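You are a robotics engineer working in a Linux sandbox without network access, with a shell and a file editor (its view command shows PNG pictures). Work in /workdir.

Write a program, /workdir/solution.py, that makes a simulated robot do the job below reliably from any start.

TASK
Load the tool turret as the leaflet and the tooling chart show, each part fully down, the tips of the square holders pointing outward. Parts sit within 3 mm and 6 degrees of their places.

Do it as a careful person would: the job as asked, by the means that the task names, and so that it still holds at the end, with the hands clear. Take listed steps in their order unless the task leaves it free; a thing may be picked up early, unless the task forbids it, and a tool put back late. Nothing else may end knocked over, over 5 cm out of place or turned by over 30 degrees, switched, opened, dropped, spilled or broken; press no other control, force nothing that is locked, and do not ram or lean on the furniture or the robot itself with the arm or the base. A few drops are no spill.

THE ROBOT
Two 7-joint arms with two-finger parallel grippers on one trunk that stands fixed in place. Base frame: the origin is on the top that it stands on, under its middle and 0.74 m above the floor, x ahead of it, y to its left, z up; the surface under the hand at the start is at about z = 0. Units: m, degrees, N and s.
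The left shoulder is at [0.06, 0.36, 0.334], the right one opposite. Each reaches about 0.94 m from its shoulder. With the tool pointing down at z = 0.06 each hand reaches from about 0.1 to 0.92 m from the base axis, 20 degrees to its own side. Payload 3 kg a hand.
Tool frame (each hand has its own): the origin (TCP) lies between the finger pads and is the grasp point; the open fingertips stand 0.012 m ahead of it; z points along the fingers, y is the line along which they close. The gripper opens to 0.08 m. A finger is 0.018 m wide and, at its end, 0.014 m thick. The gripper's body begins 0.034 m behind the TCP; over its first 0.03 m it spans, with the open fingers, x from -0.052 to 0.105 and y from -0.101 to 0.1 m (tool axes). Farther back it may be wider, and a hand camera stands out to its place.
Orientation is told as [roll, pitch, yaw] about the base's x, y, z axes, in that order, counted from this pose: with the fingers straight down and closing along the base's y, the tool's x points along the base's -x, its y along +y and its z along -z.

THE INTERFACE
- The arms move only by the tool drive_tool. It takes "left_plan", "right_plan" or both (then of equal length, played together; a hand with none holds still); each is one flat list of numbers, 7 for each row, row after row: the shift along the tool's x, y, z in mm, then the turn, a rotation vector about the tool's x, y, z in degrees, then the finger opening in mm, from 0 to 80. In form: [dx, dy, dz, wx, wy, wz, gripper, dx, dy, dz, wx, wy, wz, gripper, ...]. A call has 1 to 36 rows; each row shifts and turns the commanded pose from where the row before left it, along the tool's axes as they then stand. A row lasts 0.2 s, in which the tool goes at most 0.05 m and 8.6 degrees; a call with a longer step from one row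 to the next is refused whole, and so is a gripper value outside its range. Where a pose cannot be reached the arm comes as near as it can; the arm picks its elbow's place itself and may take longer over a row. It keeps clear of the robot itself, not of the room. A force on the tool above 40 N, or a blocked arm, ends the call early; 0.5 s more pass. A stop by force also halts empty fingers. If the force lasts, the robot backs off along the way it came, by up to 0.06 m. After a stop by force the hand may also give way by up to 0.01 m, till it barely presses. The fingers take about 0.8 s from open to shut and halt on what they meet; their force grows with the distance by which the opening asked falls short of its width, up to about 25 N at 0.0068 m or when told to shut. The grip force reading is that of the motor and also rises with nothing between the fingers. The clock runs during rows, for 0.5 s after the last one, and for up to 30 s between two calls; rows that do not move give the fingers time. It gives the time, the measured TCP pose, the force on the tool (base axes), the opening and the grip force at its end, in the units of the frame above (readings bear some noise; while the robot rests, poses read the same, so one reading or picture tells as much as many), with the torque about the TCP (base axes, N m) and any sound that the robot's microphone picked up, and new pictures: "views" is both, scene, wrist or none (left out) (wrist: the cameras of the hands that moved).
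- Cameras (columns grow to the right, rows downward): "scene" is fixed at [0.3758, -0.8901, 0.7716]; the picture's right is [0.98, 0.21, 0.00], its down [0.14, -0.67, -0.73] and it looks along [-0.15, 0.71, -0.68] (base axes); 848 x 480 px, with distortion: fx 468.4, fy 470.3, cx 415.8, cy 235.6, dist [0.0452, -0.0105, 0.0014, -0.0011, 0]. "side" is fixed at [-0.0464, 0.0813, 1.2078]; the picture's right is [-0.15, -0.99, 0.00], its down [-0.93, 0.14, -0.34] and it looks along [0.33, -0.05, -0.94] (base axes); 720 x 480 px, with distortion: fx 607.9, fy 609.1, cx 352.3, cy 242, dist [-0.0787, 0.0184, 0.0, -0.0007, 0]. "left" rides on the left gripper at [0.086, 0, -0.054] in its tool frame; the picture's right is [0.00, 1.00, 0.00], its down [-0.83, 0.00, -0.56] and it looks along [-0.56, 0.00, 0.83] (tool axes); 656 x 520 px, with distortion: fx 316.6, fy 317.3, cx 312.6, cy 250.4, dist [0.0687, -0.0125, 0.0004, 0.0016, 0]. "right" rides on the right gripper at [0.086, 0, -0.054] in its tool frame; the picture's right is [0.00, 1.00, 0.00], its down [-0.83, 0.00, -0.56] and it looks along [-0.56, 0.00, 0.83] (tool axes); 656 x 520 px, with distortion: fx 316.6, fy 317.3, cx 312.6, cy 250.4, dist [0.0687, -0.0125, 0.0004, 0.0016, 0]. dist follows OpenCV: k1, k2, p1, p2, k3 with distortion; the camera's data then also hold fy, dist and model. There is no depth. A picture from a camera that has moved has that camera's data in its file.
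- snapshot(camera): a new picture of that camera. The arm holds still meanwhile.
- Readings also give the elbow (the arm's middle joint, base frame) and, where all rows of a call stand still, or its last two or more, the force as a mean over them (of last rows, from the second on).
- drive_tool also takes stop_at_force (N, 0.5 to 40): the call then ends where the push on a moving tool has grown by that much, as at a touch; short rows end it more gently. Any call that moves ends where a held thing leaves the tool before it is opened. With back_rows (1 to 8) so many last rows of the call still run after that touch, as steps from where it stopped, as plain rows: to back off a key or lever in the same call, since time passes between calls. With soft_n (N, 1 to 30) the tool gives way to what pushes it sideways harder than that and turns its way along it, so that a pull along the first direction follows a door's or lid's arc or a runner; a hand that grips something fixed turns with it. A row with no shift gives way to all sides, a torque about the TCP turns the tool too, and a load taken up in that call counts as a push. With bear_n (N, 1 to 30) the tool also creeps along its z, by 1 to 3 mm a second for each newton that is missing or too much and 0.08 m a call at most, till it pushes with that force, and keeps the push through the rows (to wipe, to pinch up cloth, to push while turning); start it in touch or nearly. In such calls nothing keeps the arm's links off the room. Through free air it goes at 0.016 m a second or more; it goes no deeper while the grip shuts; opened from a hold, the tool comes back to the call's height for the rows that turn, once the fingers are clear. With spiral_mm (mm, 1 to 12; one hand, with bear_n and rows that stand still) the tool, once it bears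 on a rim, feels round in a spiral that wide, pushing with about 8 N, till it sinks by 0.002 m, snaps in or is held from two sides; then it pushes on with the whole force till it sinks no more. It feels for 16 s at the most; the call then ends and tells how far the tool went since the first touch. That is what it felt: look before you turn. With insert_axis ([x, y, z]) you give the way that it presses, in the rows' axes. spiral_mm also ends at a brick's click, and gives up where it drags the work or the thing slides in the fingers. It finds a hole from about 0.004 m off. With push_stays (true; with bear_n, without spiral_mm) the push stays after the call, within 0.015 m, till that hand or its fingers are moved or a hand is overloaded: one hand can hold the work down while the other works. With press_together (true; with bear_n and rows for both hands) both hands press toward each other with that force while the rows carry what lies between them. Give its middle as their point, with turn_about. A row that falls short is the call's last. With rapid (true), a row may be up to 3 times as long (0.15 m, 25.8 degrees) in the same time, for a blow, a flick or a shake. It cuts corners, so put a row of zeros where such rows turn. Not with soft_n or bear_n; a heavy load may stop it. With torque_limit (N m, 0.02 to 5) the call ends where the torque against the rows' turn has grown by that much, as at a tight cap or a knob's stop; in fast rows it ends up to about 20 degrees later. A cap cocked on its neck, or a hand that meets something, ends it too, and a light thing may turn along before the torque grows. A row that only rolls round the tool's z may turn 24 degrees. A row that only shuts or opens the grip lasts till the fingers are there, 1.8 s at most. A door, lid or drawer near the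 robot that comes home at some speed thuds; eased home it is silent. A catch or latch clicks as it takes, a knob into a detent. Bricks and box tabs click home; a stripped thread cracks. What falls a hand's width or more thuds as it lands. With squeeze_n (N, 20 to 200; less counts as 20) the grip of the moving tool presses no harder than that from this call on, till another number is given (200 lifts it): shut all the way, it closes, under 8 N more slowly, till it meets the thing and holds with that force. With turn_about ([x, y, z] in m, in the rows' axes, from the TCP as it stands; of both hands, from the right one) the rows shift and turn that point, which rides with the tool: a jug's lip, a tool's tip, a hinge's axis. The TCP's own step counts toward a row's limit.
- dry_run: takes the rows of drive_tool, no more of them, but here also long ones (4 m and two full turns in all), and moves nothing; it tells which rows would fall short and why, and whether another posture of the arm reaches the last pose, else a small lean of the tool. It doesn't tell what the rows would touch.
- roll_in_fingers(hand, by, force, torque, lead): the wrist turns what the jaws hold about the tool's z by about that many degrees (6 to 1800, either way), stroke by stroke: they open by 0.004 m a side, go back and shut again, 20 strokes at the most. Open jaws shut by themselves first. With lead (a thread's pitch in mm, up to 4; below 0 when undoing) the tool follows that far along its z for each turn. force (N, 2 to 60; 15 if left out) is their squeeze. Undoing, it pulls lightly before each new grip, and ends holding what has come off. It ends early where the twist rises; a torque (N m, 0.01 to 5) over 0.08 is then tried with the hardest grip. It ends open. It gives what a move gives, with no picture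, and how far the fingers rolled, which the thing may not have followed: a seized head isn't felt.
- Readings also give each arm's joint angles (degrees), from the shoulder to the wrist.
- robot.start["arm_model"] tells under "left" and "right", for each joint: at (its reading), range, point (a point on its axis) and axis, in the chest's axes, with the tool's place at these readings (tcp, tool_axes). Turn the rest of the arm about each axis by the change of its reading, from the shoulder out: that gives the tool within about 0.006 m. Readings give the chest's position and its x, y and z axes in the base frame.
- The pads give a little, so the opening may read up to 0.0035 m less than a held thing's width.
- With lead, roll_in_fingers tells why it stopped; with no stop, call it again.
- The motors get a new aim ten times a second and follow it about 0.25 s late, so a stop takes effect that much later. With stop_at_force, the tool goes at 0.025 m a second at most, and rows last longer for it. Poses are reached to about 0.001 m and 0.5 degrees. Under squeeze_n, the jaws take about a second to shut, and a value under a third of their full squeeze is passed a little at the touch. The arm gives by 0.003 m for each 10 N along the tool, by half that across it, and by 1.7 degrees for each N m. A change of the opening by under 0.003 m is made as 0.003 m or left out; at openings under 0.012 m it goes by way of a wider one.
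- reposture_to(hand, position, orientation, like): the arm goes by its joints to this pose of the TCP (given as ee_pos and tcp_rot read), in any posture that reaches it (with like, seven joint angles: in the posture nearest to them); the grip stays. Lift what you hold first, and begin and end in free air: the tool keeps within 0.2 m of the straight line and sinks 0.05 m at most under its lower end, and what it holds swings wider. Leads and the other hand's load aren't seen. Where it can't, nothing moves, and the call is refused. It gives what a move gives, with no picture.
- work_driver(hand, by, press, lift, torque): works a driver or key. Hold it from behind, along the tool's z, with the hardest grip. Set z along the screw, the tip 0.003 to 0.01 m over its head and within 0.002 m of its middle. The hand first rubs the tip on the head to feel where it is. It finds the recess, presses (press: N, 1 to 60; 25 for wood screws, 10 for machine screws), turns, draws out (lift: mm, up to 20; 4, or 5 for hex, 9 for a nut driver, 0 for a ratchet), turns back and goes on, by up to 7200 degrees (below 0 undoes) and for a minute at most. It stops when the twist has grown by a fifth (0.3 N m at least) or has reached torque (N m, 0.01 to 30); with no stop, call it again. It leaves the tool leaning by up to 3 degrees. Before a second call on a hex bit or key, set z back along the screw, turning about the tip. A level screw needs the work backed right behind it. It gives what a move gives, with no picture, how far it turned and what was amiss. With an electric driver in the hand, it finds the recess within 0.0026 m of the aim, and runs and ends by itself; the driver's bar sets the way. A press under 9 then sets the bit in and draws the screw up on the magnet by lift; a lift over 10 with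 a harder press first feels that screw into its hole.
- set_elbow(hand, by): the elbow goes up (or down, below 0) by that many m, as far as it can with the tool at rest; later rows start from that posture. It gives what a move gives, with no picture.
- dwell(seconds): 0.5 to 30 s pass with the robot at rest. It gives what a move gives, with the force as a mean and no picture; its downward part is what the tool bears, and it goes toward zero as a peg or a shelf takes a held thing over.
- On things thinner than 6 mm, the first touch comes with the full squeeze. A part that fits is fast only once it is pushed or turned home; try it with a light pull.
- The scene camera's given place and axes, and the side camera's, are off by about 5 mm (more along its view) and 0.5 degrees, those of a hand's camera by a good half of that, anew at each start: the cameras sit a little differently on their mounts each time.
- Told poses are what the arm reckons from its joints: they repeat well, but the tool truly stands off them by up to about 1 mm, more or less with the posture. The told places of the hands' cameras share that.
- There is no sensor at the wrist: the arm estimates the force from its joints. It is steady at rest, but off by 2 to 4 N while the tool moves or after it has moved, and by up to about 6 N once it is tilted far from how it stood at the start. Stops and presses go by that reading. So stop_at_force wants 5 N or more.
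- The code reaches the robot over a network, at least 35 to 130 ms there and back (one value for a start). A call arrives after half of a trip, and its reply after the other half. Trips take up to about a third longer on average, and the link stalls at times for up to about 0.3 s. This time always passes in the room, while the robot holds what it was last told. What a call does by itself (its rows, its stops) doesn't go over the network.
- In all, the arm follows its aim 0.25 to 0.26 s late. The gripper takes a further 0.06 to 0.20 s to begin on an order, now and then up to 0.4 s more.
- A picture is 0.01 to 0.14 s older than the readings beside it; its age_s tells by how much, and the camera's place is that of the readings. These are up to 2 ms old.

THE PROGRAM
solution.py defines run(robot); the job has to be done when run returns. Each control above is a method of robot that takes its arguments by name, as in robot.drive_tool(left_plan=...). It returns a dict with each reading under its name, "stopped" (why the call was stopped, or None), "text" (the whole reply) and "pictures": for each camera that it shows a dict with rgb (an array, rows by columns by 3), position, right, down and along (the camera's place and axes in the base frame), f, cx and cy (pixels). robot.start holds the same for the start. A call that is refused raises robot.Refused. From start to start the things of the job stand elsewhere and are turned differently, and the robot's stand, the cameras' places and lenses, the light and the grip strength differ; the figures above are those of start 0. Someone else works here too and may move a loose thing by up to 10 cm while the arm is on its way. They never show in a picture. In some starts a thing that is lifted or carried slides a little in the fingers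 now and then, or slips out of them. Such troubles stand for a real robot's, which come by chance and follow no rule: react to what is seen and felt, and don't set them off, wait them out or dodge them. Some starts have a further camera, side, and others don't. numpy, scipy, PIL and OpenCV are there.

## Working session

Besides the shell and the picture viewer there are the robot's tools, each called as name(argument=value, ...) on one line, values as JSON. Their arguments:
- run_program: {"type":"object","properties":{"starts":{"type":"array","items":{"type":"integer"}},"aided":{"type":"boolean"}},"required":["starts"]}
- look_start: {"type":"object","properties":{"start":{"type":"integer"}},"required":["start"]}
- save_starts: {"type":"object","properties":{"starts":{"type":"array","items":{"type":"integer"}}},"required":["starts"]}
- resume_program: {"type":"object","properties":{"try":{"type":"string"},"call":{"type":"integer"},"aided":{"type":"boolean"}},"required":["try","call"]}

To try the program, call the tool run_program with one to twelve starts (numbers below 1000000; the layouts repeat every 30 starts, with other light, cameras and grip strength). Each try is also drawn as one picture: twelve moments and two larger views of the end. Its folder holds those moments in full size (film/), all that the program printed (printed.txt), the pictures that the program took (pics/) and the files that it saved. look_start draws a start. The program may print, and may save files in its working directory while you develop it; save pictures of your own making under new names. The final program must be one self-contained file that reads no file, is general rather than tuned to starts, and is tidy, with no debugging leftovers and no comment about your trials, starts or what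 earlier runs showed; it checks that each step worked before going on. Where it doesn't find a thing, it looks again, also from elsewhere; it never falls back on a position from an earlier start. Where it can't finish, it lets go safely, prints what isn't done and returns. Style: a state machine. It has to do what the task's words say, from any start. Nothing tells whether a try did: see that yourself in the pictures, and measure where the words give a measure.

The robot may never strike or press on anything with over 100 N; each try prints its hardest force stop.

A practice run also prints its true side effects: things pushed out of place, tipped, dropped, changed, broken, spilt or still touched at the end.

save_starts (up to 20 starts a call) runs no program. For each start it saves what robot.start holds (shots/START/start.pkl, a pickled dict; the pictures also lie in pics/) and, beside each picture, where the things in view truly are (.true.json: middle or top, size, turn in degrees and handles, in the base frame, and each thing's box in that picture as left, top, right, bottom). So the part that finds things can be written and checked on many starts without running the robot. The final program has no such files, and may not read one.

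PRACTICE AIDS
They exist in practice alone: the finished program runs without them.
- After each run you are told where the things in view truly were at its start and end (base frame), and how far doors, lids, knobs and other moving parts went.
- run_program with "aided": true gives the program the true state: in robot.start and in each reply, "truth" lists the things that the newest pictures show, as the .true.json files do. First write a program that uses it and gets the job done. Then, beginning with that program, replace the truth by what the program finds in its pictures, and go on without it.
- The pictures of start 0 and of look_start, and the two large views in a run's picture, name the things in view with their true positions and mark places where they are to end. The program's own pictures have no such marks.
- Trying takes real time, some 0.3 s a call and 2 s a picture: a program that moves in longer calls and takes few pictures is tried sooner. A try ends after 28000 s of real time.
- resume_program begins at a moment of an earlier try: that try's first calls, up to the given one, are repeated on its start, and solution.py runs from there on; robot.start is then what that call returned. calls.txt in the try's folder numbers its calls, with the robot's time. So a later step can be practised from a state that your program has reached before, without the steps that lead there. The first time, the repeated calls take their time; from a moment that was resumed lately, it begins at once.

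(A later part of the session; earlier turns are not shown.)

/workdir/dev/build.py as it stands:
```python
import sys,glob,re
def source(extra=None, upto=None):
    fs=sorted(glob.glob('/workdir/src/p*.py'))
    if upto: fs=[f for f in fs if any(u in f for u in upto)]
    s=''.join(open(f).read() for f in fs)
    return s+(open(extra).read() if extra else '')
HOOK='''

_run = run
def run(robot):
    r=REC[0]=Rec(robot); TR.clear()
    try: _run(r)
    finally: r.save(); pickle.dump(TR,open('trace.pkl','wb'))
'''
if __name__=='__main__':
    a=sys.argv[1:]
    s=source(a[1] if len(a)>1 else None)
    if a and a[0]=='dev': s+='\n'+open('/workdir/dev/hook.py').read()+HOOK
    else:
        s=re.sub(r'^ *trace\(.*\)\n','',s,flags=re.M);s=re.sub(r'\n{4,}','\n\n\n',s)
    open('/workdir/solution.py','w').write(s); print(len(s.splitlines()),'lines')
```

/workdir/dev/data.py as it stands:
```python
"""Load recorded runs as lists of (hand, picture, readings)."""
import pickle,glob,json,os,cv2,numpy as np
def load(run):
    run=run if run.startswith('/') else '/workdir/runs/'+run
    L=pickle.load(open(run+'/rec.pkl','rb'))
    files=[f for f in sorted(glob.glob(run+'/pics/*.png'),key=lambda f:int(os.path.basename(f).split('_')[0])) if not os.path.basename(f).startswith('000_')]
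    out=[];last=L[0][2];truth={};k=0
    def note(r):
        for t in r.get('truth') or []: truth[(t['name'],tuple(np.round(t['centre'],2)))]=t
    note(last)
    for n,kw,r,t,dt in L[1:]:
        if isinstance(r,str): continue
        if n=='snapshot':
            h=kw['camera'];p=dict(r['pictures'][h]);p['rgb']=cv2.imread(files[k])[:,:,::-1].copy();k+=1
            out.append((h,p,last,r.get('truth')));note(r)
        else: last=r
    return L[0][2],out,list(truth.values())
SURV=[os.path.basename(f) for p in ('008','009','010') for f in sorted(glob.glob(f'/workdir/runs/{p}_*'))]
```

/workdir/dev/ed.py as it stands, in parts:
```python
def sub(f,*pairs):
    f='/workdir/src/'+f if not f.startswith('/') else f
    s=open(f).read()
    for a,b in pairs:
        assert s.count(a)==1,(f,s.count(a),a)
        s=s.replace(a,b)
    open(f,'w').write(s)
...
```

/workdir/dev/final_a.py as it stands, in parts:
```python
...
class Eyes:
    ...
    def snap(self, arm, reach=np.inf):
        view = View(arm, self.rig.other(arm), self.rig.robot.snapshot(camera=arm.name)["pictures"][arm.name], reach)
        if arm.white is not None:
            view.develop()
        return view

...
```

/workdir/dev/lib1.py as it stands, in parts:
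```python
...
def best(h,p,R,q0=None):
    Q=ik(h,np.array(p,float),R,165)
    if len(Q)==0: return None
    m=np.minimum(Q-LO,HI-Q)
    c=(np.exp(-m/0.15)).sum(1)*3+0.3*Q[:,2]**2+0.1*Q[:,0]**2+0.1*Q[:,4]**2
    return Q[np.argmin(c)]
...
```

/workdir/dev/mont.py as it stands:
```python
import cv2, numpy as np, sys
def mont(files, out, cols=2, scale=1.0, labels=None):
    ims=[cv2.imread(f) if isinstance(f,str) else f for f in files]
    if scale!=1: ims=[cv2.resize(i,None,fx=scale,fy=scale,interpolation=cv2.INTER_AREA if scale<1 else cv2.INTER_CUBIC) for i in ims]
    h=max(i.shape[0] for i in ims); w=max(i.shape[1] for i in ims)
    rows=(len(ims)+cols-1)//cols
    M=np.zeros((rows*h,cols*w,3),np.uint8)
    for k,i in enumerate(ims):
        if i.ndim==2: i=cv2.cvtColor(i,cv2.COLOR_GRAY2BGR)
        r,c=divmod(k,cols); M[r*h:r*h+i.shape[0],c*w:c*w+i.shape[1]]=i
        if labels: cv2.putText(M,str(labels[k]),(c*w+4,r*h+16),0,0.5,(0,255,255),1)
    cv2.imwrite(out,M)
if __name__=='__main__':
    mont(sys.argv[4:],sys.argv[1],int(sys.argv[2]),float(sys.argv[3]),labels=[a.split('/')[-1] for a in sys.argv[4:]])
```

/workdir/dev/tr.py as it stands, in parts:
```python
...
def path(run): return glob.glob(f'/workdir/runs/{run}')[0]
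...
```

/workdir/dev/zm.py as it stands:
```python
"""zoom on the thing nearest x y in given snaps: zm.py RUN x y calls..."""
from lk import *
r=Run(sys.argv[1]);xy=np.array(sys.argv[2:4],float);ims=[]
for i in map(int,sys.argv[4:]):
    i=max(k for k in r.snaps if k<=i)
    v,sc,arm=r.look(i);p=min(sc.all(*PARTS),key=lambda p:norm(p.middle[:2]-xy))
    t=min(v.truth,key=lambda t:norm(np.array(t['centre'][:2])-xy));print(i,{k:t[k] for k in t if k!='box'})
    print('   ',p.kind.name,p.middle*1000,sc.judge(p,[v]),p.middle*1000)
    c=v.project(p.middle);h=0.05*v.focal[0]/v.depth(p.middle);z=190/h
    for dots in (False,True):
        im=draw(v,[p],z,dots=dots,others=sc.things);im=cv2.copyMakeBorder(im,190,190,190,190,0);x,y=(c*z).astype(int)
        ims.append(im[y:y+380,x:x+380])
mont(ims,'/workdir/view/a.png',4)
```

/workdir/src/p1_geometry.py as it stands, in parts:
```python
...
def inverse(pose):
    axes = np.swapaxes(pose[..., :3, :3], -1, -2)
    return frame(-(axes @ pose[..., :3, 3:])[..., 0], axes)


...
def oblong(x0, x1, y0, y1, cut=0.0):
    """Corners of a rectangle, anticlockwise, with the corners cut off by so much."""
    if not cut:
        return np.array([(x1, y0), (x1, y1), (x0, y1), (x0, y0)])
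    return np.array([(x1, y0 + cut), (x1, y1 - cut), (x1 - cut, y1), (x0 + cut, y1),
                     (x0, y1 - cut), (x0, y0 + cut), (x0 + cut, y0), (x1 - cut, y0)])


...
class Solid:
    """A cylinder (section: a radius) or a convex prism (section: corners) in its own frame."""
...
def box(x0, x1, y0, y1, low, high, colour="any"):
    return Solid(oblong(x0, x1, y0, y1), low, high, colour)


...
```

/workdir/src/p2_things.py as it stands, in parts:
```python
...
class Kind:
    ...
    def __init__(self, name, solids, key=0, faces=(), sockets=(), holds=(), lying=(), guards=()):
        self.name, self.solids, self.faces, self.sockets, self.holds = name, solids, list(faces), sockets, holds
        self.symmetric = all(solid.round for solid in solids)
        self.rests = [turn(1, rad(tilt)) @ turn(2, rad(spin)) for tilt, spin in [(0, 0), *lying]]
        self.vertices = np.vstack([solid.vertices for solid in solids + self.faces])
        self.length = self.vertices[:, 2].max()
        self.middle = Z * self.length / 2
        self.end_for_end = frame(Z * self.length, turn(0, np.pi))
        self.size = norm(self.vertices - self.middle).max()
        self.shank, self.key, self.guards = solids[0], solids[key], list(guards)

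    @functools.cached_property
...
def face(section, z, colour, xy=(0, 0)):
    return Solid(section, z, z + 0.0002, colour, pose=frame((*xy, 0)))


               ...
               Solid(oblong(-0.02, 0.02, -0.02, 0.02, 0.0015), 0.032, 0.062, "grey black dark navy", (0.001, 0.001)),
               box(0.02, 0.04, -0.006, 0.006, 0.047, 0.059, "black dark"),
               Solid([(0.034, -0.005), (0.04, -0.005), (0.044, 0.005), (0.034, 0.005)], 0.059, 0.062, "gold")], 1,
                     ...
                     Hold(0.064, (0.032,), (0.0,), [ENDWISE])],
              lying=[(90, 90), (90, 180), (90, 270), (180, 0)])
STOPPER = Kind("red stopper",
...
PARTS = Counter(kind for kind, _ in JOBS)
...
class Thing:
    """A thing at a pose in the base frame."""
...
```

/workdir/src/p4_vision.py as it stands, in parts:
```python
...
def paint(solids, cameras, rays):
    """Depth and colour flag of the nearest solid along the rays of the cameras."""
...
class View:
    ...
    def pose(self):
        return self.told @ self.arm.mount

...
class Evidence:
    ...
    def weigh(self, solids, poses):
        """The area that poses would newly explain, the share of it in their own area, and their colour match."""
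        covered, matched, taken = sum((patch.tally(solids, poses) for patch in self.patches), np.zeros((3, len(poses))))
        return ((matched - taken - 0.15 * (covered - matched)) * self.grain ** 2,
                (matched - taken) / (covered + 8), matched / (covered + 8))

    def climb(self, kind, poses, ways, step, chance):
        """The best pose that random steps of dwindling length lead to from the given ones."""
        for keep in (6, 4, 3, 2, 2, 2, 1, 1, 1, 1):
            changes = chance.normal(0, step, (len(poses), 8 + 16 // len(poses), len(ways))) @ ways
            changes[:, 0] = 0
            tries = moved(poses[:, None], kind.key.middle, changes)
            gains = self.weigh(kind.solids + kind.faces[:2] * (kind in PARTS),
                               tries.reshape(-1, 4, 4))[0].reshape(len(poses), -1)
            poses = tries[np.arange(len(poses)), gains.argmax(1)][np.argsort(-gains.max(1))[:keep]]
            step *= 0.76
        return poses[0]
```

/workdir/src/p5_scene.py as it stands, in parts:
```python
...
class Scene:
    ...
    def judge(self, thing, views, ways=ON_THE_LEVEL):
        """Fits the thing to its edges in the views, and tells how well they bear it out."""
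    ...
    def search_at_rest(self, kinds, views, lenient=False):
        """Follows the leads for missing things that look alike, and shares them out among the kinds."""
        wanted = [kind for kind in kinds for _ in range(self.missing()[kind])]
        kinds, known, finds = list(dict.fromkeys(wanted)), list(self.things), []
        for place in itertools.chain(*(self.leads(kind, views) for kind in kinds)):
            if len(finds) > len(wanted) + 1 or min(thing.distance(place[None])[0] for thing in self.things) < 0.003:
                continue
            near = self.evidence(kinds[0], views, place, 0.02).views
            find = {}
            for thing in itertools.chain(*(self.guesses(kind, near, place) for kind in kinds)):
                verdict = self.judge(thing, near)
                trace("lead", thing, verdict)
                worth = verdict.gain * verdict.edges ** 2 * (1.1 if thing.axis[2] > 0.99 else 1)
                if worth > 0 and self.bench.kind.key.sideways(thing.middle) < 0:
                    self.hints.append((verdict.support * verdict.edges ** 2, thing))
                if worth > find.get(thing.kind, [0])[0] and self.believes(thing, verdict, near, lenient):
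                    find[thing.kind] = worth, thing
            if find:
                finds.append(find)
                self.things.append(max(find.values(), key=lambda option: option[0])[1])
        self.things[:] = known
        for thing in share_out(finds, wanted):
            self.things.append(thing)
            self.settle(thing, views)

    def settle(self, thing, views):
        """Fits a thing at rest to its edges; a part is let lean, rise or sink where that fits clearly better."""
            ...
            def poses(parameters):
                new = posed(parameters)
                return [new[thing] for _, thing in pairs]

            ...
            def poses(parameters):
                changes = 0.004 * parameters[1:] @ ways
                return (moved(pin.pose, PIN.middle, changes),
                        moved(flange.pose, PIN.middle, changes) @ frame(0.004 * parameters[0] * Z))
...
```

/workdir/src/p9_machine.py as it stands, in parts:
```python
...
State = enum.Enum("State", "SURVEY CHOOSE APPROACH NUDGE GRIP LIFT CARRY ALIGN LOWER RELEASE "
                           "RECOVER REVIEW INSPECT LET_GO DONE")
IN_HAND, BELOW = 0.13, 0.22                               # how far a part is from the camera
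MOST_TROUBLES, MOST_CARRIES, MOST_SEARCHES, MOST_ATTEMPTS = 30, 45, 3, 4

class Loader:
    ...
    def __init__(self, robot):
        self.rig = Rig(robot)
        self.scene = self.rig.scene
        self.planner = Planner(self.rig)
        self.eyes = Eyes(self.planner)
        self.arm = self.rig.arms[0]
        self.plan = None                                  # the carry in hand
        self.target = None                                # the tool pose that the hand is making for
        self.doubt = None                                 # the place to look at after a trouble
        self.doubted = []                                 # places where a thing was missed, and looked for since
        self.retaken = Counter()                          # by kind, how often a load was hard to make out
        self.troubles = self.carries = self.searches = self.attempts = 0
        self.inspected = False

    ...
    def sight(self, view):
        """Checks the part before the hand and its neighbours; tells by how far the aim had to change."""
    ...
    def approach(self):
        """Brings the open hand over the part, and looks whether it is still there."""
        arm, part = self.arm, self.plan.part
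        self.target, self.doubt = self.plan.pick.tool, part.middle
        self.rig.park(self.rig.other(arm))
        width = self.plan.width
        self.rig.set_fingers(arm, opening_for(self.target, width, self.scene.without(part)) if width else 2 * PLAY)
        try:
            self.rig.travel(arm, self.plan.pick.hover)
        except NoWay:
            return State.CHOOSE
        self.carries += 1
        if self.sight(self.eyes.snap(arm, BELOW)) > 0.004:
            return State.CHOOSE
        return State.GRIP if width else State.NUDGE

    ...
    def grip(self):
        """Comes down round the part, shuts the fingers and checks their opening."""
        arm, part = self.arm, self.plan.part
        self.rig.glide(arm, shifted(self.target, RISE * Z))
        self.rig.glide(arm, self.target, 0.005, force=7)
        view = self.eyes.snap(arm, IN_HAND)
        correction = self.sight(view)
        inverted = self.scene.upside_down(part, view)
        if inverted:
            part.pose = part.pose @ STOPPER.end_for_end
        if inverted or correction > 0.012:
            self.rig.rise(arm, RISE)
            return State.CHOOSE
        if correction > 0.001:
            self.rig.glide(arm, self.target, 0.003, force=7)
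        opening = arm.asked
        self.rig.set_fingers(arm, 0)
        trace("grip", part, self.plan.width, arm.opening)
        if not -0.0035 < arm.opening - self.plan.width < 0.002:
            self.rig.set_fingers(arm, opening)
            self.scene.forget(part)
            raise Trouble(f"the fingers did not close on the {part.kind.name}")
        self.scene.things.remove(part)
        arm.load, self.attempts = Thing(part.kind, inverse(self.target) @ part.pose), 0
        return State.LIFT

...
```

View /workdir/view/a.png

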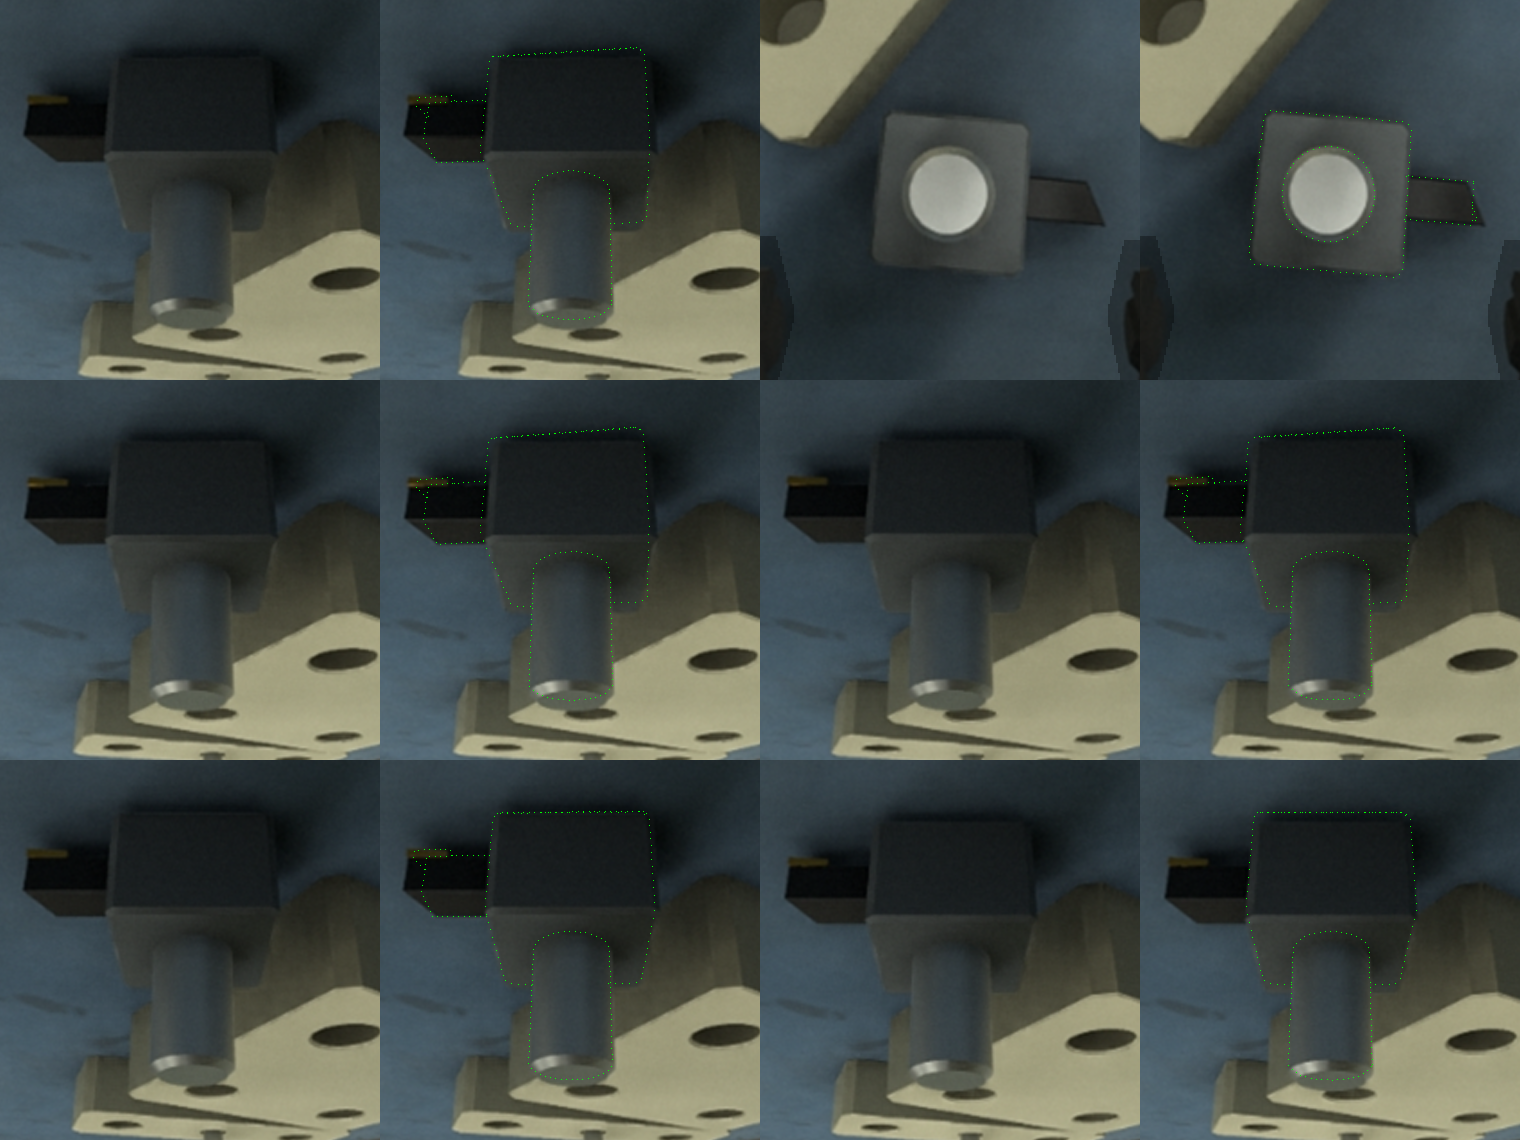

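```bash
cd /workdir/dev; export OMP_NUM_THREADS=1 OPENBLAS_NUM_THREADS=1; sed -i 's/sc.judge(p,\[v\])/np.array(sc.judge(p,[v]))/' zm.py; python zm.py 029_start219 0.532 0.533 566 569 577 580 583 559 | grep -v centre; python tr.py 029_start219 600 634 -c| cut -c1-170
```

```text
    square holder [520.42 532.8   20.  ] [0.   0.42 0.53 0.45] [520.46 532.26  20.  ]
    square holder [520.46 532.26  20.  ] [-0.    0.02  0.23  0.35] [519.68 534.82  20.  ]
    square holder [520.46 532.26  20.  ] [0.   0.6  0.71 0.6 ] [522.03 531.95  20.  ]
    square holder [521.83 530.75  20.  ] [0.   0.48 0.55 0.5 ] [521.01 530.95  20.  ]
    square holder [521.01 530.95  20.  ] [0.   0.35 0.36 0.38] [520.09 532.91  20.  ]
    square holder [520.  534.9  20. ] [0.   0.92 0.95 0.64] [520.42 532.8   20.  ]
601 confirm square holder [0.89 0.92 0.67] moved [ 0.9 -0.2  0. ] err[-0.3  1.8 -0.5] tilt 0.0/0
601 == PLAN square holder [373. 445.  36.] tilt 0 left lean 15 cost 4.1 job 6 q [ -59    6   26  148 -151  -23  -90]
608 confirm square holder [0.68 0.88 0.72] moved [-2.7 -2.4  0. ] err[-3.1 -0.6 -0.5] tilt 0.0/0
612 grip 0.04 0.0399
614 measure [0.39 0.5  0.53] d [-0.3 -0.7 -0.1] rot 0.0 err[-3.5 -0.8  0.4] tilt 0.1/0
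614 measure [0.39 0.5  0.53] d [-0.3 -0.7 -0.1] rot 0.0 err[-3.5 -0.8  0.4] tilt 0.1/0
622 measure [-0.11  0.57  0.42] d [ 0.9  1.9 -1.4] rot 0.0 err[1.9 1.6 3. ] tilt 0.1/2
622 measure [-0.11  0.57  0.42] d [ 0.9  1.9 -1.4] rot 0.0 err[1.9 1.6 3. ] tilt 0.1/2
625 measure [-0.09  0.58  0.42] d [ 0.5 -0.4 -0.1] rot 0.0 err[2.4 1.4 3. ] tilt 0.4/3
625 measure [-0.09  0.58  0.42] d [ 0.5 -0.4 -0.1] rot 0.0 err[2.4 1.4 3. ] tilt 0.4/3
628 lower short 33.6 [0. 0. 0.] 
630 lower short 2.0 [0. 0. 0.] 
631 measure [0.07 0.53 0.4 ] d [-0.5  0.4  0. ] rot 0.0 err[-0.6  0.4  2.5] tilt 1.5/0
631 measure [0.07 0.53 0.4 ] d [-0.5  0.4  0. ] rot 0.0 err[-0.6  0.4  2.5] tilt 1.5/0
634 confirm square holder [0.27 0.96 0.65] moved [-0.2 -0.3  0. ] err[ 0.4  0.3 -0.5] tilt 0.0/0
634 == PLAN round holder [ 441. -235.   34.] tilt 0 left lean 0 cost 1.5 job 2 q [ 55  41   3  88  -2  51 -35]
calls 702 cpu 527 real 1380
```

View /workdir/view/a.png

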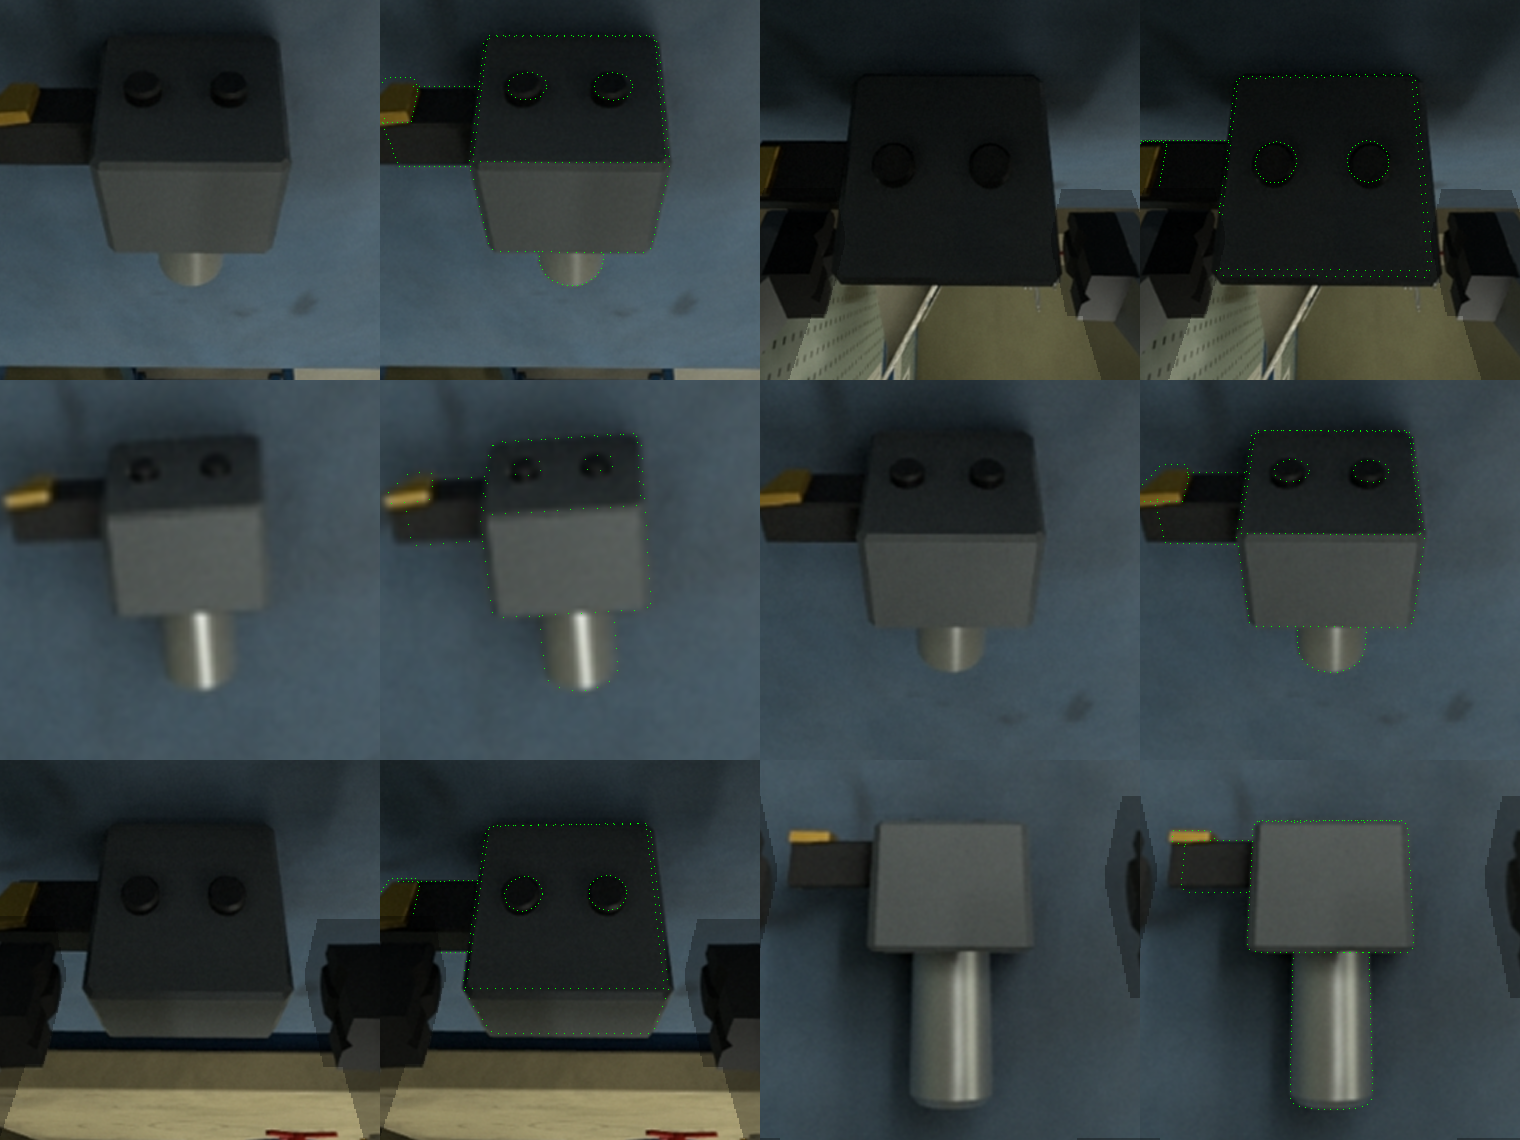

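```bash
cd /workdir/dev; export OMP_NUM_THREADS=1 OPENBLAS_NUM_THREADS=1; cp -r ../src /tmp/src_a; (python rv.py 029_start219 '025_*' 2>&1 | cut -c1-200 > /tmp/rv_before_029.txt) ; cat /tmp/rv_before_029.txt; ls ../runs | tr '\n' ' ' | cut -c1-3000; grep -n "faces" ../src/*.py | cut -c1-170
```

```text
029_start219 51 REVIEW 3 8s recons 0 [] ['MISSED square holder [0.434, 0.303, 0.033] tilt 169']
029_start219 131 REVIEW 3 2s recons 1 [] ['MISSED square holder [0.434, 0.303, 0.033] tilt 169', 'MISSED square holder [0.181, -0.232, 0.033] tilt 180']
029_start219 244 REVIEW 3 3s recons 1 ['square holder 120->90'] []
029_start219 570 REVIEW 3 1s recons 0 [] []
029_start219 666 REVIEW 3 2s recons 0 [] []
029_start219 688 REVIEW 3 3s recons 0 [] []
025_* 71 REVIEW 3 6s recons 0 [] ['OFF stock stop [0.127, 0.063, 0.034] 3mm tilt 8/0']
025_* 115 REVIEW 3 1s recons 0 [] ['OFF stock stop [0.127, 0.063, 0.034] 3mm tilt 8/0']
025_* 161 REVIEW 3 2s recons 0 [] ['OFF stock stop [0.127, 0.063, 0.034] 3mm tilt 8/0']
025_* 197 REVIEW 3 6s recons 0 [] ['OFF stock stop [0.127, 0.063, 0.034] 3mm tilt 8/0']
025_* 243 REVIEW 3 3s recons 1 [] ['OFF stock stop [0.127, 0.063, 0.034] 3mm tilt 8/0']
025_* 338 REVIEW 3 2s recons 0 [] ['OFF stock stop [0.127, 0.063, 0.034] 3mm tilt 8/0']
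025_* 380 REVIEW 3 1s recons 0 [] ['OFF stock stop [0.127, 0.063, 0.034] 3mm tilt 8/0']
025_* 417 REVIEW 3 1s recons 1 [] ['OFF stock stop [0.127, 0.063, 0.034] 3mm tilt 8/0']
025_* 466 REVIEW 3 3s recons 1 [] ['OFF stock stop [0.127, 0.063, 0.034] 3mm tilt 8/0']
025_* 521 REVIEW 3 3s recons 1 ['stock stop 8->3'] []
025_* 571 REVIEW 3 3s recons 0 [] []
025_* 618 REVIEW 3 1s recons 0 [] []
025_* 663 REVIEW 3 1s recons 0 [] []
025_* 783 REVIEW 3 2s recons 0 [] []
025_* 846 REVIEW 3 2s recons 0 [] []
025_* 920 REVIEW 3 1s recons 0 [] []
025_* 970 REVIEW 3 0s recons 0 [] []
025_* 1013 REVIEW 3 6s recons 1 [] ['MISSED reamer [0.426, 0.201, 0.109] tilt 0']
025_* 1070 REVIEW 3 3s recons 0 [] ['MISSED twist drill [0.327, 0.588, 0.09] tilt 0']
025_* 1083 REVIEW 3 1s recons 0 [] ['MISSED twist drill [0.327, 0.588, 0.09] tilt 0', 'EXTRA twist drill [0.33 0.59 0.06] tilt 0']
025_* 1096 REVIEW 3 1s recons 0 [] ['MISSED twist drill [0.327, 0.588, 0.09] tilt 0', 'EXTRA twist drill [0.33 0.59 0.06] tilt 0']
025_* 1112 REVIEW 3 1s recons 0 [] ['MISSED twist drill [0.327, 0.588, 0.09] tilt 0', 'EXTRA twist drill [0.33 0.59 0.06] tilt 0']
025_* 1125 REVIEW 3 1s recons 0 [] ['MISSED twist drill [0.327, 0.588, 0.09] tilt 0', 'EXTRA twist drill [0.33 0.59 0.06] tilt 0']
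025_* 1138 REVIEW 3 1s recons 0 [] ['MISSED twist drill [0.327, 0.588, 0.09] tilt 0', 'EXTRA twist drill [0.33 0.59 0.06] tilt 0']
025_* 1155 REVIEW 3 1s recons 0 [] ['MISSED twist drill [0.327, 0.588, 0.09] tilt 0', 'EXTRA twist drill [0.33 0.59 0.06] tilt 0']
025_* 1175 REVIEW 3 1s recons 0 [] ['MISSED twist drill [0.327, 0.588, 0.09] tilt 0', 'EXTRA twist drill [0.33 0.59 0.06] tilt 0']
025_* 1189 REVIEW 3 1s recons 0 [] ['MISSED twist drill [0.327, 0.588, 0.09] tilt 0', 'EXTRA twist drill [0.33 0.59 0.06] tilt 0']
025_* 1208 REVIEW 3 1s recons 0 [] ['MISSED twist drill [0.327, 0.588, 0.09] tilt 0', 'EXTRA twist drill [0.33 0.59 0.06] tilt 0']
025_* 1228 REVIEW 3 1s recons 0 [] ['MISSED twist drill [0.327, 0.588, 0.09] tilt 0', 'EXTRA twist drill [0.33 0.59 0.06] tilt 0']
025_* 1242 REVIEW 3 1s recons 0 [] ['MISSED twist drill [0.327, 0.588, 0.09] tilt 0', 'EXTRA twist drill [0.33 0.59 0.06] tilt 0']
025_* 1264 REVIEW 3 1s recons 0 [] ['MISSED twist drill [0.327, 0.588, 0.09] tilt 0', 'EXTRA twist drill [0.33 0.59 0.06] tilt 0']
025_* 1284 REVIEW 3 1s recons 0 [] ['MISSED twist drill [0.327, 0.588, 0.09] tilt 0', 'EXTRA twist drill [0.33 0.59 0.06] tilt 0']
025_* 1304 REVIEW 3 1s recons 0 [] ['MISSED twist drill [0.327, 0.588, 0.09] tilt 0', 'EXTRA twist drill [0.33 0.59 0.06] tilt 0']
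025_* 1318 REVIEW 3 1s recons 0 [] ['MISSED twist drill [0.327, 0.588, 0.09] tilt 0', 'EXTRA twist drill [0.33 0.59 0.06] tilt 0']
025_* 1331 REVIEW 3 1s recons 0 [] ['MISSED twist drill [0.327, 0.588, 0.09] tilt 0', 'EXTRA twist drill [0.33 0.59 0.06] tilt 0']
025_* 1348 REVIEW 3 1s recons 0 [] ['MISSED twist drill [0.327, 0.588, 0.09] tilt 0', 'EXTRA twist drill [0.33 0.59 0.06] tilt 0']
025_* 1365 REVIEW 3 1s recons 0 [] ['MISSED twist drill [0.327, 0.588, 0.09] tilt 0', 'EXTRA twist drill [0.33 0.59 0.06] tilt 0']
025_* 1383 REVIEW 3 1s recons 0 [] ['MISSED twist drill [0.327, 0.588, 0.09] tilt 0', 'EXTRA twist drill [0.33 0.59 0.06] tilt 0']
025_* 1410 REVIEW 3 1s recons 0 [] ['MISSED twist drill [0.327, 0.588, 0.09] tilt 0', 'EXTRA twist drill [0.33 0.59 0.06] tilt 0']
025_* 1423 REVIEW 3 1s recons 0 [] ['MISSED twist drill [0.327, 0.588, 0.09] tilt 0', 'EXTRA twist drill [0.33 0.59 0.06] tilt 0']
025_* 1448 REVIEW 3 1s recons 0 [] ['MISSED twist drill [0.327, 0.588, 0.09] tilt 0', 'EXTRA twist drill [0.33 0.59 0.06] tilt 0']
025_* 1463 REVIEW 3 1s recons 0 [] ['MISSED twist drill [0.327, 0.588, 0.09] tilt 0', 'EXTRA twist drill [0.33 0.59 0.06] tilt 0']
025_* 1497 REVIEW 3 1s recons 0 [] ['MISSED twist drill [0.327, 0.588, 0.09] tilt 0', 'EXTRA twist drill [0.33 0.59 0.06] tilt 0']
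025_* 1511 REVIEW 3 1s recons 0 [] ['MISSED twist drill [0.327, 0.588, 0.09] tilt 0', 'EXTRA twist drill [0.33 0.59 0.06] tilt 0']
025_* 1524 REVIEW 3 0s recons 0 [] ['MISSED twist drill [0.327, 0.588, 0.09] tilt 0', 'EXTRA twist drill [0.33 0.59 0.06] tilt 0']
025_* 1538 REVIEW 3 0s recons 0 [] ['MISSED twist drill [0.327, 0.588, 0.09] tilt 0', 'EXTRA twist drill [0.33 0.59 0.06] tilt 0']
025_* 1559 REVIEW 3 0s recons 0 [] ['MISSED twist drill [0.327, 0.588, 0.09] tilt 0', 'EXTRA twist drill [0.33 0.59 0.06] tilt 0']
025_* 1590 INSPECT 6 3s recons 1 [] []
002_start1 004_start0 005_start0 006_start0 007_start15 007_start3 008_start1 008_start13 008_start15 008_start22 008_start23 008_start25 008_start27 008_start28 008_start3 008_start4 008_start7 008_start8 009_start10 009_start11 009_start12 009_start14 009_start2 009_start30 009_start5 009_start6 009_start9 010_start16 010_start17 010_start18 010_start19 010_start20 010_start21 010_start24 010_start26 010_start29 011_start0 011_start2 012_start0 013_start1 013_start3 013_start5 013_start6 013_start7 013_start9 014_start0 014_start3 015_start22 016_start13 016_start22 016_start23 016_start3 016_start4 016_start8 017_start31 017_start36 018_start100 018_start101 018_start102 018_start104 019_start102 020_start102 021_start102 022_start123 022_start124 022_start128 022_start142 022_start143 022_start146 023_start127 023_start133 023_start135 023_start142 023_start143 023_start145 023_start147 023_start148 024_start127 024_start130 024_start131 024_start132 024_start134 024_start136 024_start139 024_start140 025_start126 025_start129 025_start137 025_start138 025_start141 025_start149 026_start200 026_start201 026_start202 026_start203 026_start204 026_start205 026_start206 026_start207 026_start208 026_start209 027_start210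 027_start211 027_start212 027_start213 027_start214 027_start215 027_start216 027_start217 027_start218 027_start219 028_start219 029_start219 
../src/p2_things.py:13:    key is the solid that shows best, faces are flat shapes on the solids, lying gives tilt and spin
../src/p2_things.py:17:    def __init__(self, name, solids, key=0, faces=(), sockets=(), holds=(), lying=(), guards=()):
../src/p2_things.py:18:        self.name, self.solids, self.faces, self.sockets, self.holds = name, solids, list(faces), sockets, holds
../src/p2_things.py:21:        self.vertices = np.vstack([solid.vertices for solid in solids + self.faces])
../src/p2_things.py:49:             faces=[face(0.0188, 0.0679, "black sheen"), face(0.0108, 0.068, "dark")],
../src/p2_things.py:59:              faces=[face(oblong(-0.019, 0.019, -0.019, 0.019), 0.062, "grey")]
../src/p2_things.py:73:              faces=[face(0.0068, 0.038, "brown")], sockets=[Socket(0, 0, 0.038, -0.002, 0.0068)],
../src/p2_things.py:93:           faces=[face(*ring, "red") for ring in ((0.0082, -0.0002), (0.01, 0.0017), (0.01, 0.0421), (0.0082, 0.044))])
../src/p2_things.py:117:              faces=[face(octagon(0.228), DECK - 0.0001, "bright")]
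../src/p2_things.py:127:                faces=[face(top, height - 0.0001, "cream")]
../src/p4_vision.py:125:            entry, colour = paint(thing.kind.solids + thing.kind.faces, camera, rays)
../src/p4_vision.py:158:        for solid in thing.kind.solids + thing.kind.faces:
../src/p4_vision.py:293:            gains = self.weigh(kind.solids + kind.faces[:2] * (kind in PARTS),
../src/p5_scene.py:173:            thing.pose = poses[evidence.weigh(thing.kind.solids + thing.kind.faces, poses)[0].argmax()]
../src/p5_scene.py:204:        return Verdict(*np.ravel(evidence.weigh(thing.kind.solids + thing.kind.faces, thing.pose[None])), edges)
```

```bash
cd /workdir/dev; export OMP_NUM_THREADS=1 OPENBLAS_NUM_THREADS=1; cat > /tmp/e1.py <<'EOF'
import sys; sys.path.insert(0,'/workdir/dev')
from ed import sub
sub('p2_things.py',
('''    key is the solid that shows best, faces are flat shapes on the solids, lying gives tilt and spin
    of the other ways in which it can rest, and guards are zones that the robot will not enter.
''','''    key is the solid that shows best. faces are flat shapes on the solids, and lit ones those that stand out
    only when they are turned up to the light. lying gives tilt and spin of the other ways in which it can rest,
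    and guards are zones that the robot will not enter.
'''),
("key=0, faces=(), sockets","key=0, faces=(), lit=(), sockets"),
("self.shank, self.key, self.guards = solids[0], solids[key], list(guards)\n",
'''self.shank, self.key, self.lit, self.guards = solids[0], solids[key], list(lit), list(guards)

    def shapes(self, pose):
        """All that shows of a thing of this kind at the pose."""
        return self.solids + (self.lit if pose[2, 2] > 0.7 else []) + self.faces
'''),
('''faces=[face(0.0188, 0.0679, "black sheen"), face(0.0108, 0.068, "dark")],''','''faces=[face(0.0108, 0.068, "dark")], lit=[face(0.0188, 0.0679, "black sheen")],'''),
('''box(0.02, 0.04, -0.006, 0.006, 0.047, 0.059, "black dark"),''','''Solid([(0.02, -0.006), (0.039, -0.006), (0.044, 0.006), (0.02, 0.006)], 0.047, 0.059, "black dark"),'''),
('''              faces=[face(oblong(-0.019, 0.019, -0.019, 0.019), 0.062, "grey")]
              + [face(0.004, 0.064, "black", (x, 0)) for x in (-0.009, 0.009)],
''','''              faces=[face(0.004, 0.0648, "black", (x, 0)) for x in (-0.009, 0.009)],
              lit=[face(oblong(-0.019, 0.019, -0.019, 0.019), 0.062, "grey")],
'''),
("(90, 270), (180, 0)])","(90, 270), (169, 90), (169, 270), (180, 0)])"),
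)
sub('p4_vision.py',
("paint(thing.kind.solids + thing.kind.faces, camera","paint(thing.kind.shapes(thing.pose), camera"),
("for solid in thing.kind.solids + thing.kind.faces:","for solid in thing.kind.shapes(thing.pose):"),
('''        for keep in (6, 4, 3, 2, 2, 2, 1, 1, 1, 1):''','''        shapes = kind.shapes(poses[0]) if kind in PARTS else kind.solids
        for keep in (6, 4, 3, 2, 2, 2, 1, 1, 1, 1):'''),
('''self.weigh(kind.solids + kind.faces[:2] * (kind in PARTS),
                               tries.reshape''','''self.weigh(shapes, tries.reshape'''))
sub('p5_scene.py',
("evidence.weigh(thing.kind.solids + thing.kind.faces, poses)","evidence.weigh(thing.kind.shapes(thing.pose), poses)"),
("evidence.weigh(thing.kind.solids + thing.kind.faces, thing.pose[None])","evidence.weigh(thing.kind.shapes(thing.pose), thing.pose[None])"),
('''                verdict = self.judge(thing, near)
''','''                verdict = self.settle(thing, near) if lenient else self.judge(thing, near)
'''))
sub('p9_machine.py',
("= 30, 45, 3, 4","= 30, 70, 3, 4"),
("self.searches = self.attempts = 0\n","self.searches = self.attempts = self.new_aims = 0\n"),
('''        if self.sight(self.eyes.snap(arm, BELOW)) > 0.004:
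            return State.CHOOSE
''','''        if self.sight(self.eyes.snap(arm, BELOW)) > 0.004 * (1 + self.new_aims):
            self.new_aims += 1
            return State.CHOOSE
'''),
("        arm.load, self.attempts = Thing(part.kind, inverse(self.target) @ part.pose), 0\n",
 "        arm.load = Thing(part.kind, inverse(self.target) @ part.pose)\n        self.attempts = self.new_aims = 0\n"))
EOF
python /tmp/e1.py; python rv.py 029_start219 2>&1 | cut -c1-200;  python rv.py 029_start219 51 131 -v | grep "square" | cut -c1-150 | head -40; python zm.py 029_start219 0.18 -0.232 330 338 346 374 423 450 | grep -v centre
```

```text
029_start219 51 REVIEW 3 10s recons 0 [] ['MISSED square holder [0.434, 0.303, 0.033] tilt 169']
029_start219 131 REVIEW 3 3s recons 1 [] ['MISSED square holder [0.181, -0.232, 0.033] tilt 180']
029_start219 244 REVIEW 3 5s recons 1 ['square holder 120->90'] []
029_start219 570 REVIEW 3 1s recons 0 [] []
029_start219 666 REVIEW 3 2s recons 0 [] []
029_start219 688 REVIEW 3 3s recons 0 [] []
029_start219 51 REVIEW 3 11s recons 0 [] ['MISSED square holder [0.434, 0.303, 0.033] tilt 169']
     confirm square holder [ 133. -113.   32.] 0 [0.6  0.86 0.66]
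     socket square holder [252.   2.  57.] 0 [-0.53  0.43  0.08]
     socket square holder [280. -62.  57.] 0 [-0.43  0.54  0.03]
     socket square holder [343. -86.  57.] 0 [-0.46  0.51  0.09]
     socket square holder [400. -60.  57.] 0 [-0.39  0.57  0.04]
     socket square holder [426.   3.  57.] 0 [-0.48  0.44  0.07]
     socket square holder [340.  88.  57.] 0 [-0.5   0.47  0.08]
     socket square holder [281.  62.  57.] 0 [-0.49  0.48  0.05]
     socket square holder [257. 313.  38.] 0 [0 0 0]
     socket square holder [ 257. -313.   38.] 0 [0 0 0]
     socket square holder [ 266. -416.   36.] 0 [0 0 0]
     socket square holder [361. 451.  36.] 0 [0 0 0]
     lead square holder [418. 280.  33.] 0 [0.81 0.88 0.25]
     lead square holder [418. 313.  20.] 90 [0.75 0.94 0.24]
     lead square holder [419. 317.  20.] 90 [0.67 0.88 0.18]
     lead square holder [419. 317.  20.] 90 [0.72 0.93 0.19]
     lead square holder [419. 294.  33.] 169 [0.84 0.92 0.48]
     lead square holder [419. 296.  33.] 169 [0.83 0.91 0.34]
     lead square holder [422. 303.  32.] 180 [0.82 0.9  0.36]
     lead square holder [ 639. -192.   33.] 0 [0.17 0.83 0.13]
     lead square holder [ 595. -182.   20.] 90 [0.33 0.94 0.22]
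     lead square holder [ 589. -176.   20.] 90 [0.08 0.73 0.14]
     lead square holder [ 602. -139.   20.] 90 [0.33 0.85 0.13]
     lead square holder [ 582. -216.   33.] 169 [0.17 0.83 0.21]
     lead square holder [ 582. -214.   33.] 169 [0.14 0.8  0.28]
     lead square holder [ 599. -185.   20.] 90 [0.34 0.93 0.25]
     lead square holder [ 597. -132.   20.] 90 [0.38 0.9  0.12]
     lead square holder [564. -95.  20.] 90 [0.32 0.92 0.25]
     lead square holder [548. -79.  20.] 90 [0.3  0.92 0.19]
     lead square holder [559. -99.  20.] 90 [0.34 0.87 0.24]
     lead square holder [557. -88.  20.] 90 [0.28 0.9  0.23]
     lead square holder [ 590. -116.   33.] 169 [0.33 0.67 0.17]
     lead square holder [ 587. -118.   33.] 169 [0.26 0.7  0.19]
     lead square holder [ 583. -113.   33.] 180 [0.37 0.62 0.22]
     lead square holder [344. 367.  20.] 90 [0.44 0.72 0.53]
     lead square holder [ 549. -504.   32.] 0 [0.36 0.82 0.33]
     lead square holder [ 565. -259.   20.] 90 [0.14 0.81 0.36]
     lead square holder [ 569. -257.   20.] 90 [0.29 0.96 0.31]
     lead square holder [ 565. -259.   20.] 90 [0.22 0.88 0.35]
    square holder [ 190.92 -225.2    31.7 ] [0.   0.76 0.94 0.46] [ 190.47 -228.8    31.7 ]
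    square holder [ 189.57 -226.97   31.7 ] [0.   0.94 0.95 0.68] [ 188.02 -224.11   31.7 ]
    square holder [ 187.99 -224.13   31.7 ] [0.   0.82 0.96 0.51] [ 190.53 -228.83   31.7 ]
    square holder [ 187.62 -224.21   31.7 ] [0.   0.81 0.96 0.49] [ 190.71 -229.1    31.7 ]
    square holder [ 187.75 -224.12   31.7 ] [0.   0.81 0.96 0.48] [ 190.21 -228.11   31.7 ]
    square holder [ 187.57 -224.08   31.7 ] [0.   0.82 0.97 0.5 ] [ 190.62 -228.57   31.7 ]
```

View /workdir/view/a.png

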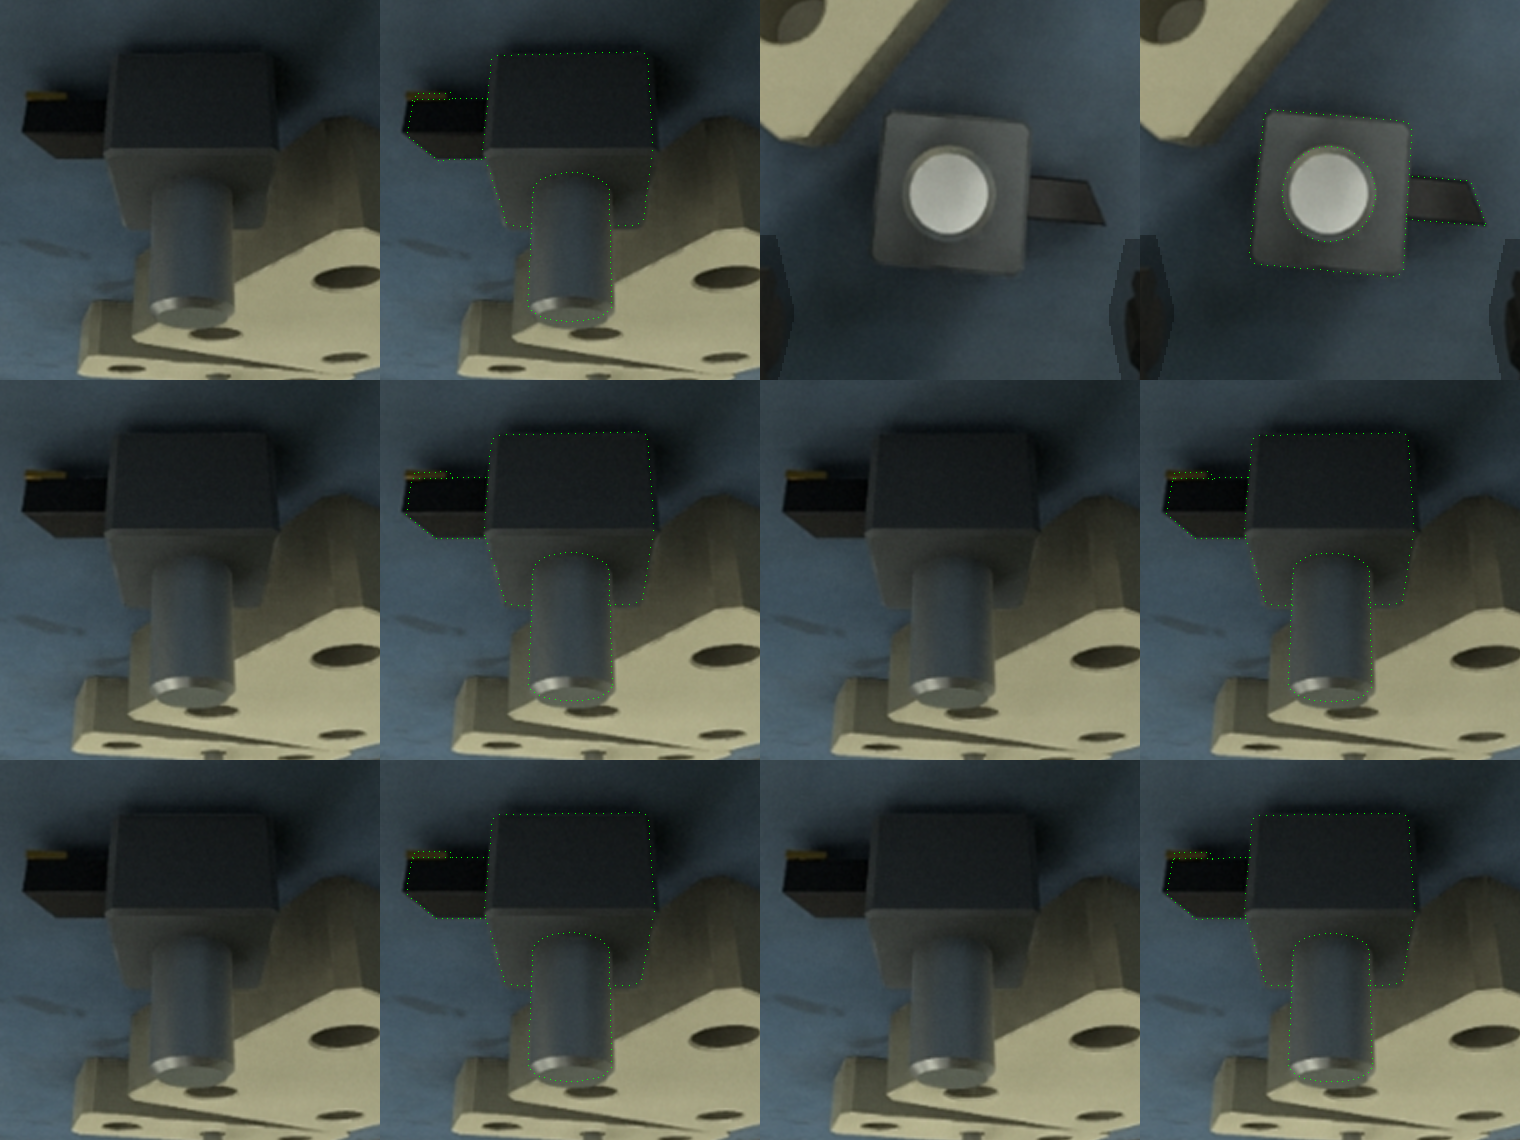

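```bash
cd /workdir/dev; cat all.sh; ls /tmp/*.txt | head -20; (nohup bash all.sh v1.py > /tmp/surv_b.txt 2>&1 &) ; cd ..; python dev/build.py dev
```

```text
#!/bin/bash
# run a script over all surveys on two processes
cd /workdir/dev; export OMP_NUM_THREADS=1 OPENBLAS_NUM_THREADS=1
R=($(python -c "from data import SURV;print(*SURV)")); n=$(( ${#R[@]} / 2 ))
python $1 ${R[@]:0:$n} > /tmp/a.txt 2>&1 & python $1 ${R[@]:$n} > /tmp/b.txt 2>&1; wait; cat /tmp/a.txt /tmp/b.txt
/tmp/a.txt
/tmp/b.txt
/tmp/hard.txt
/tmp/mc0.txt
/tmp/mc1.txt
/tmp/mc_a.txt
/tmp/mc_b.txt
/tmp/mc_c.txt
/tmp/mc_d.txt
/tmp/rv.txt
/tmp/rv_before_029.txt
/tmp/v.txt
2247 lines
```

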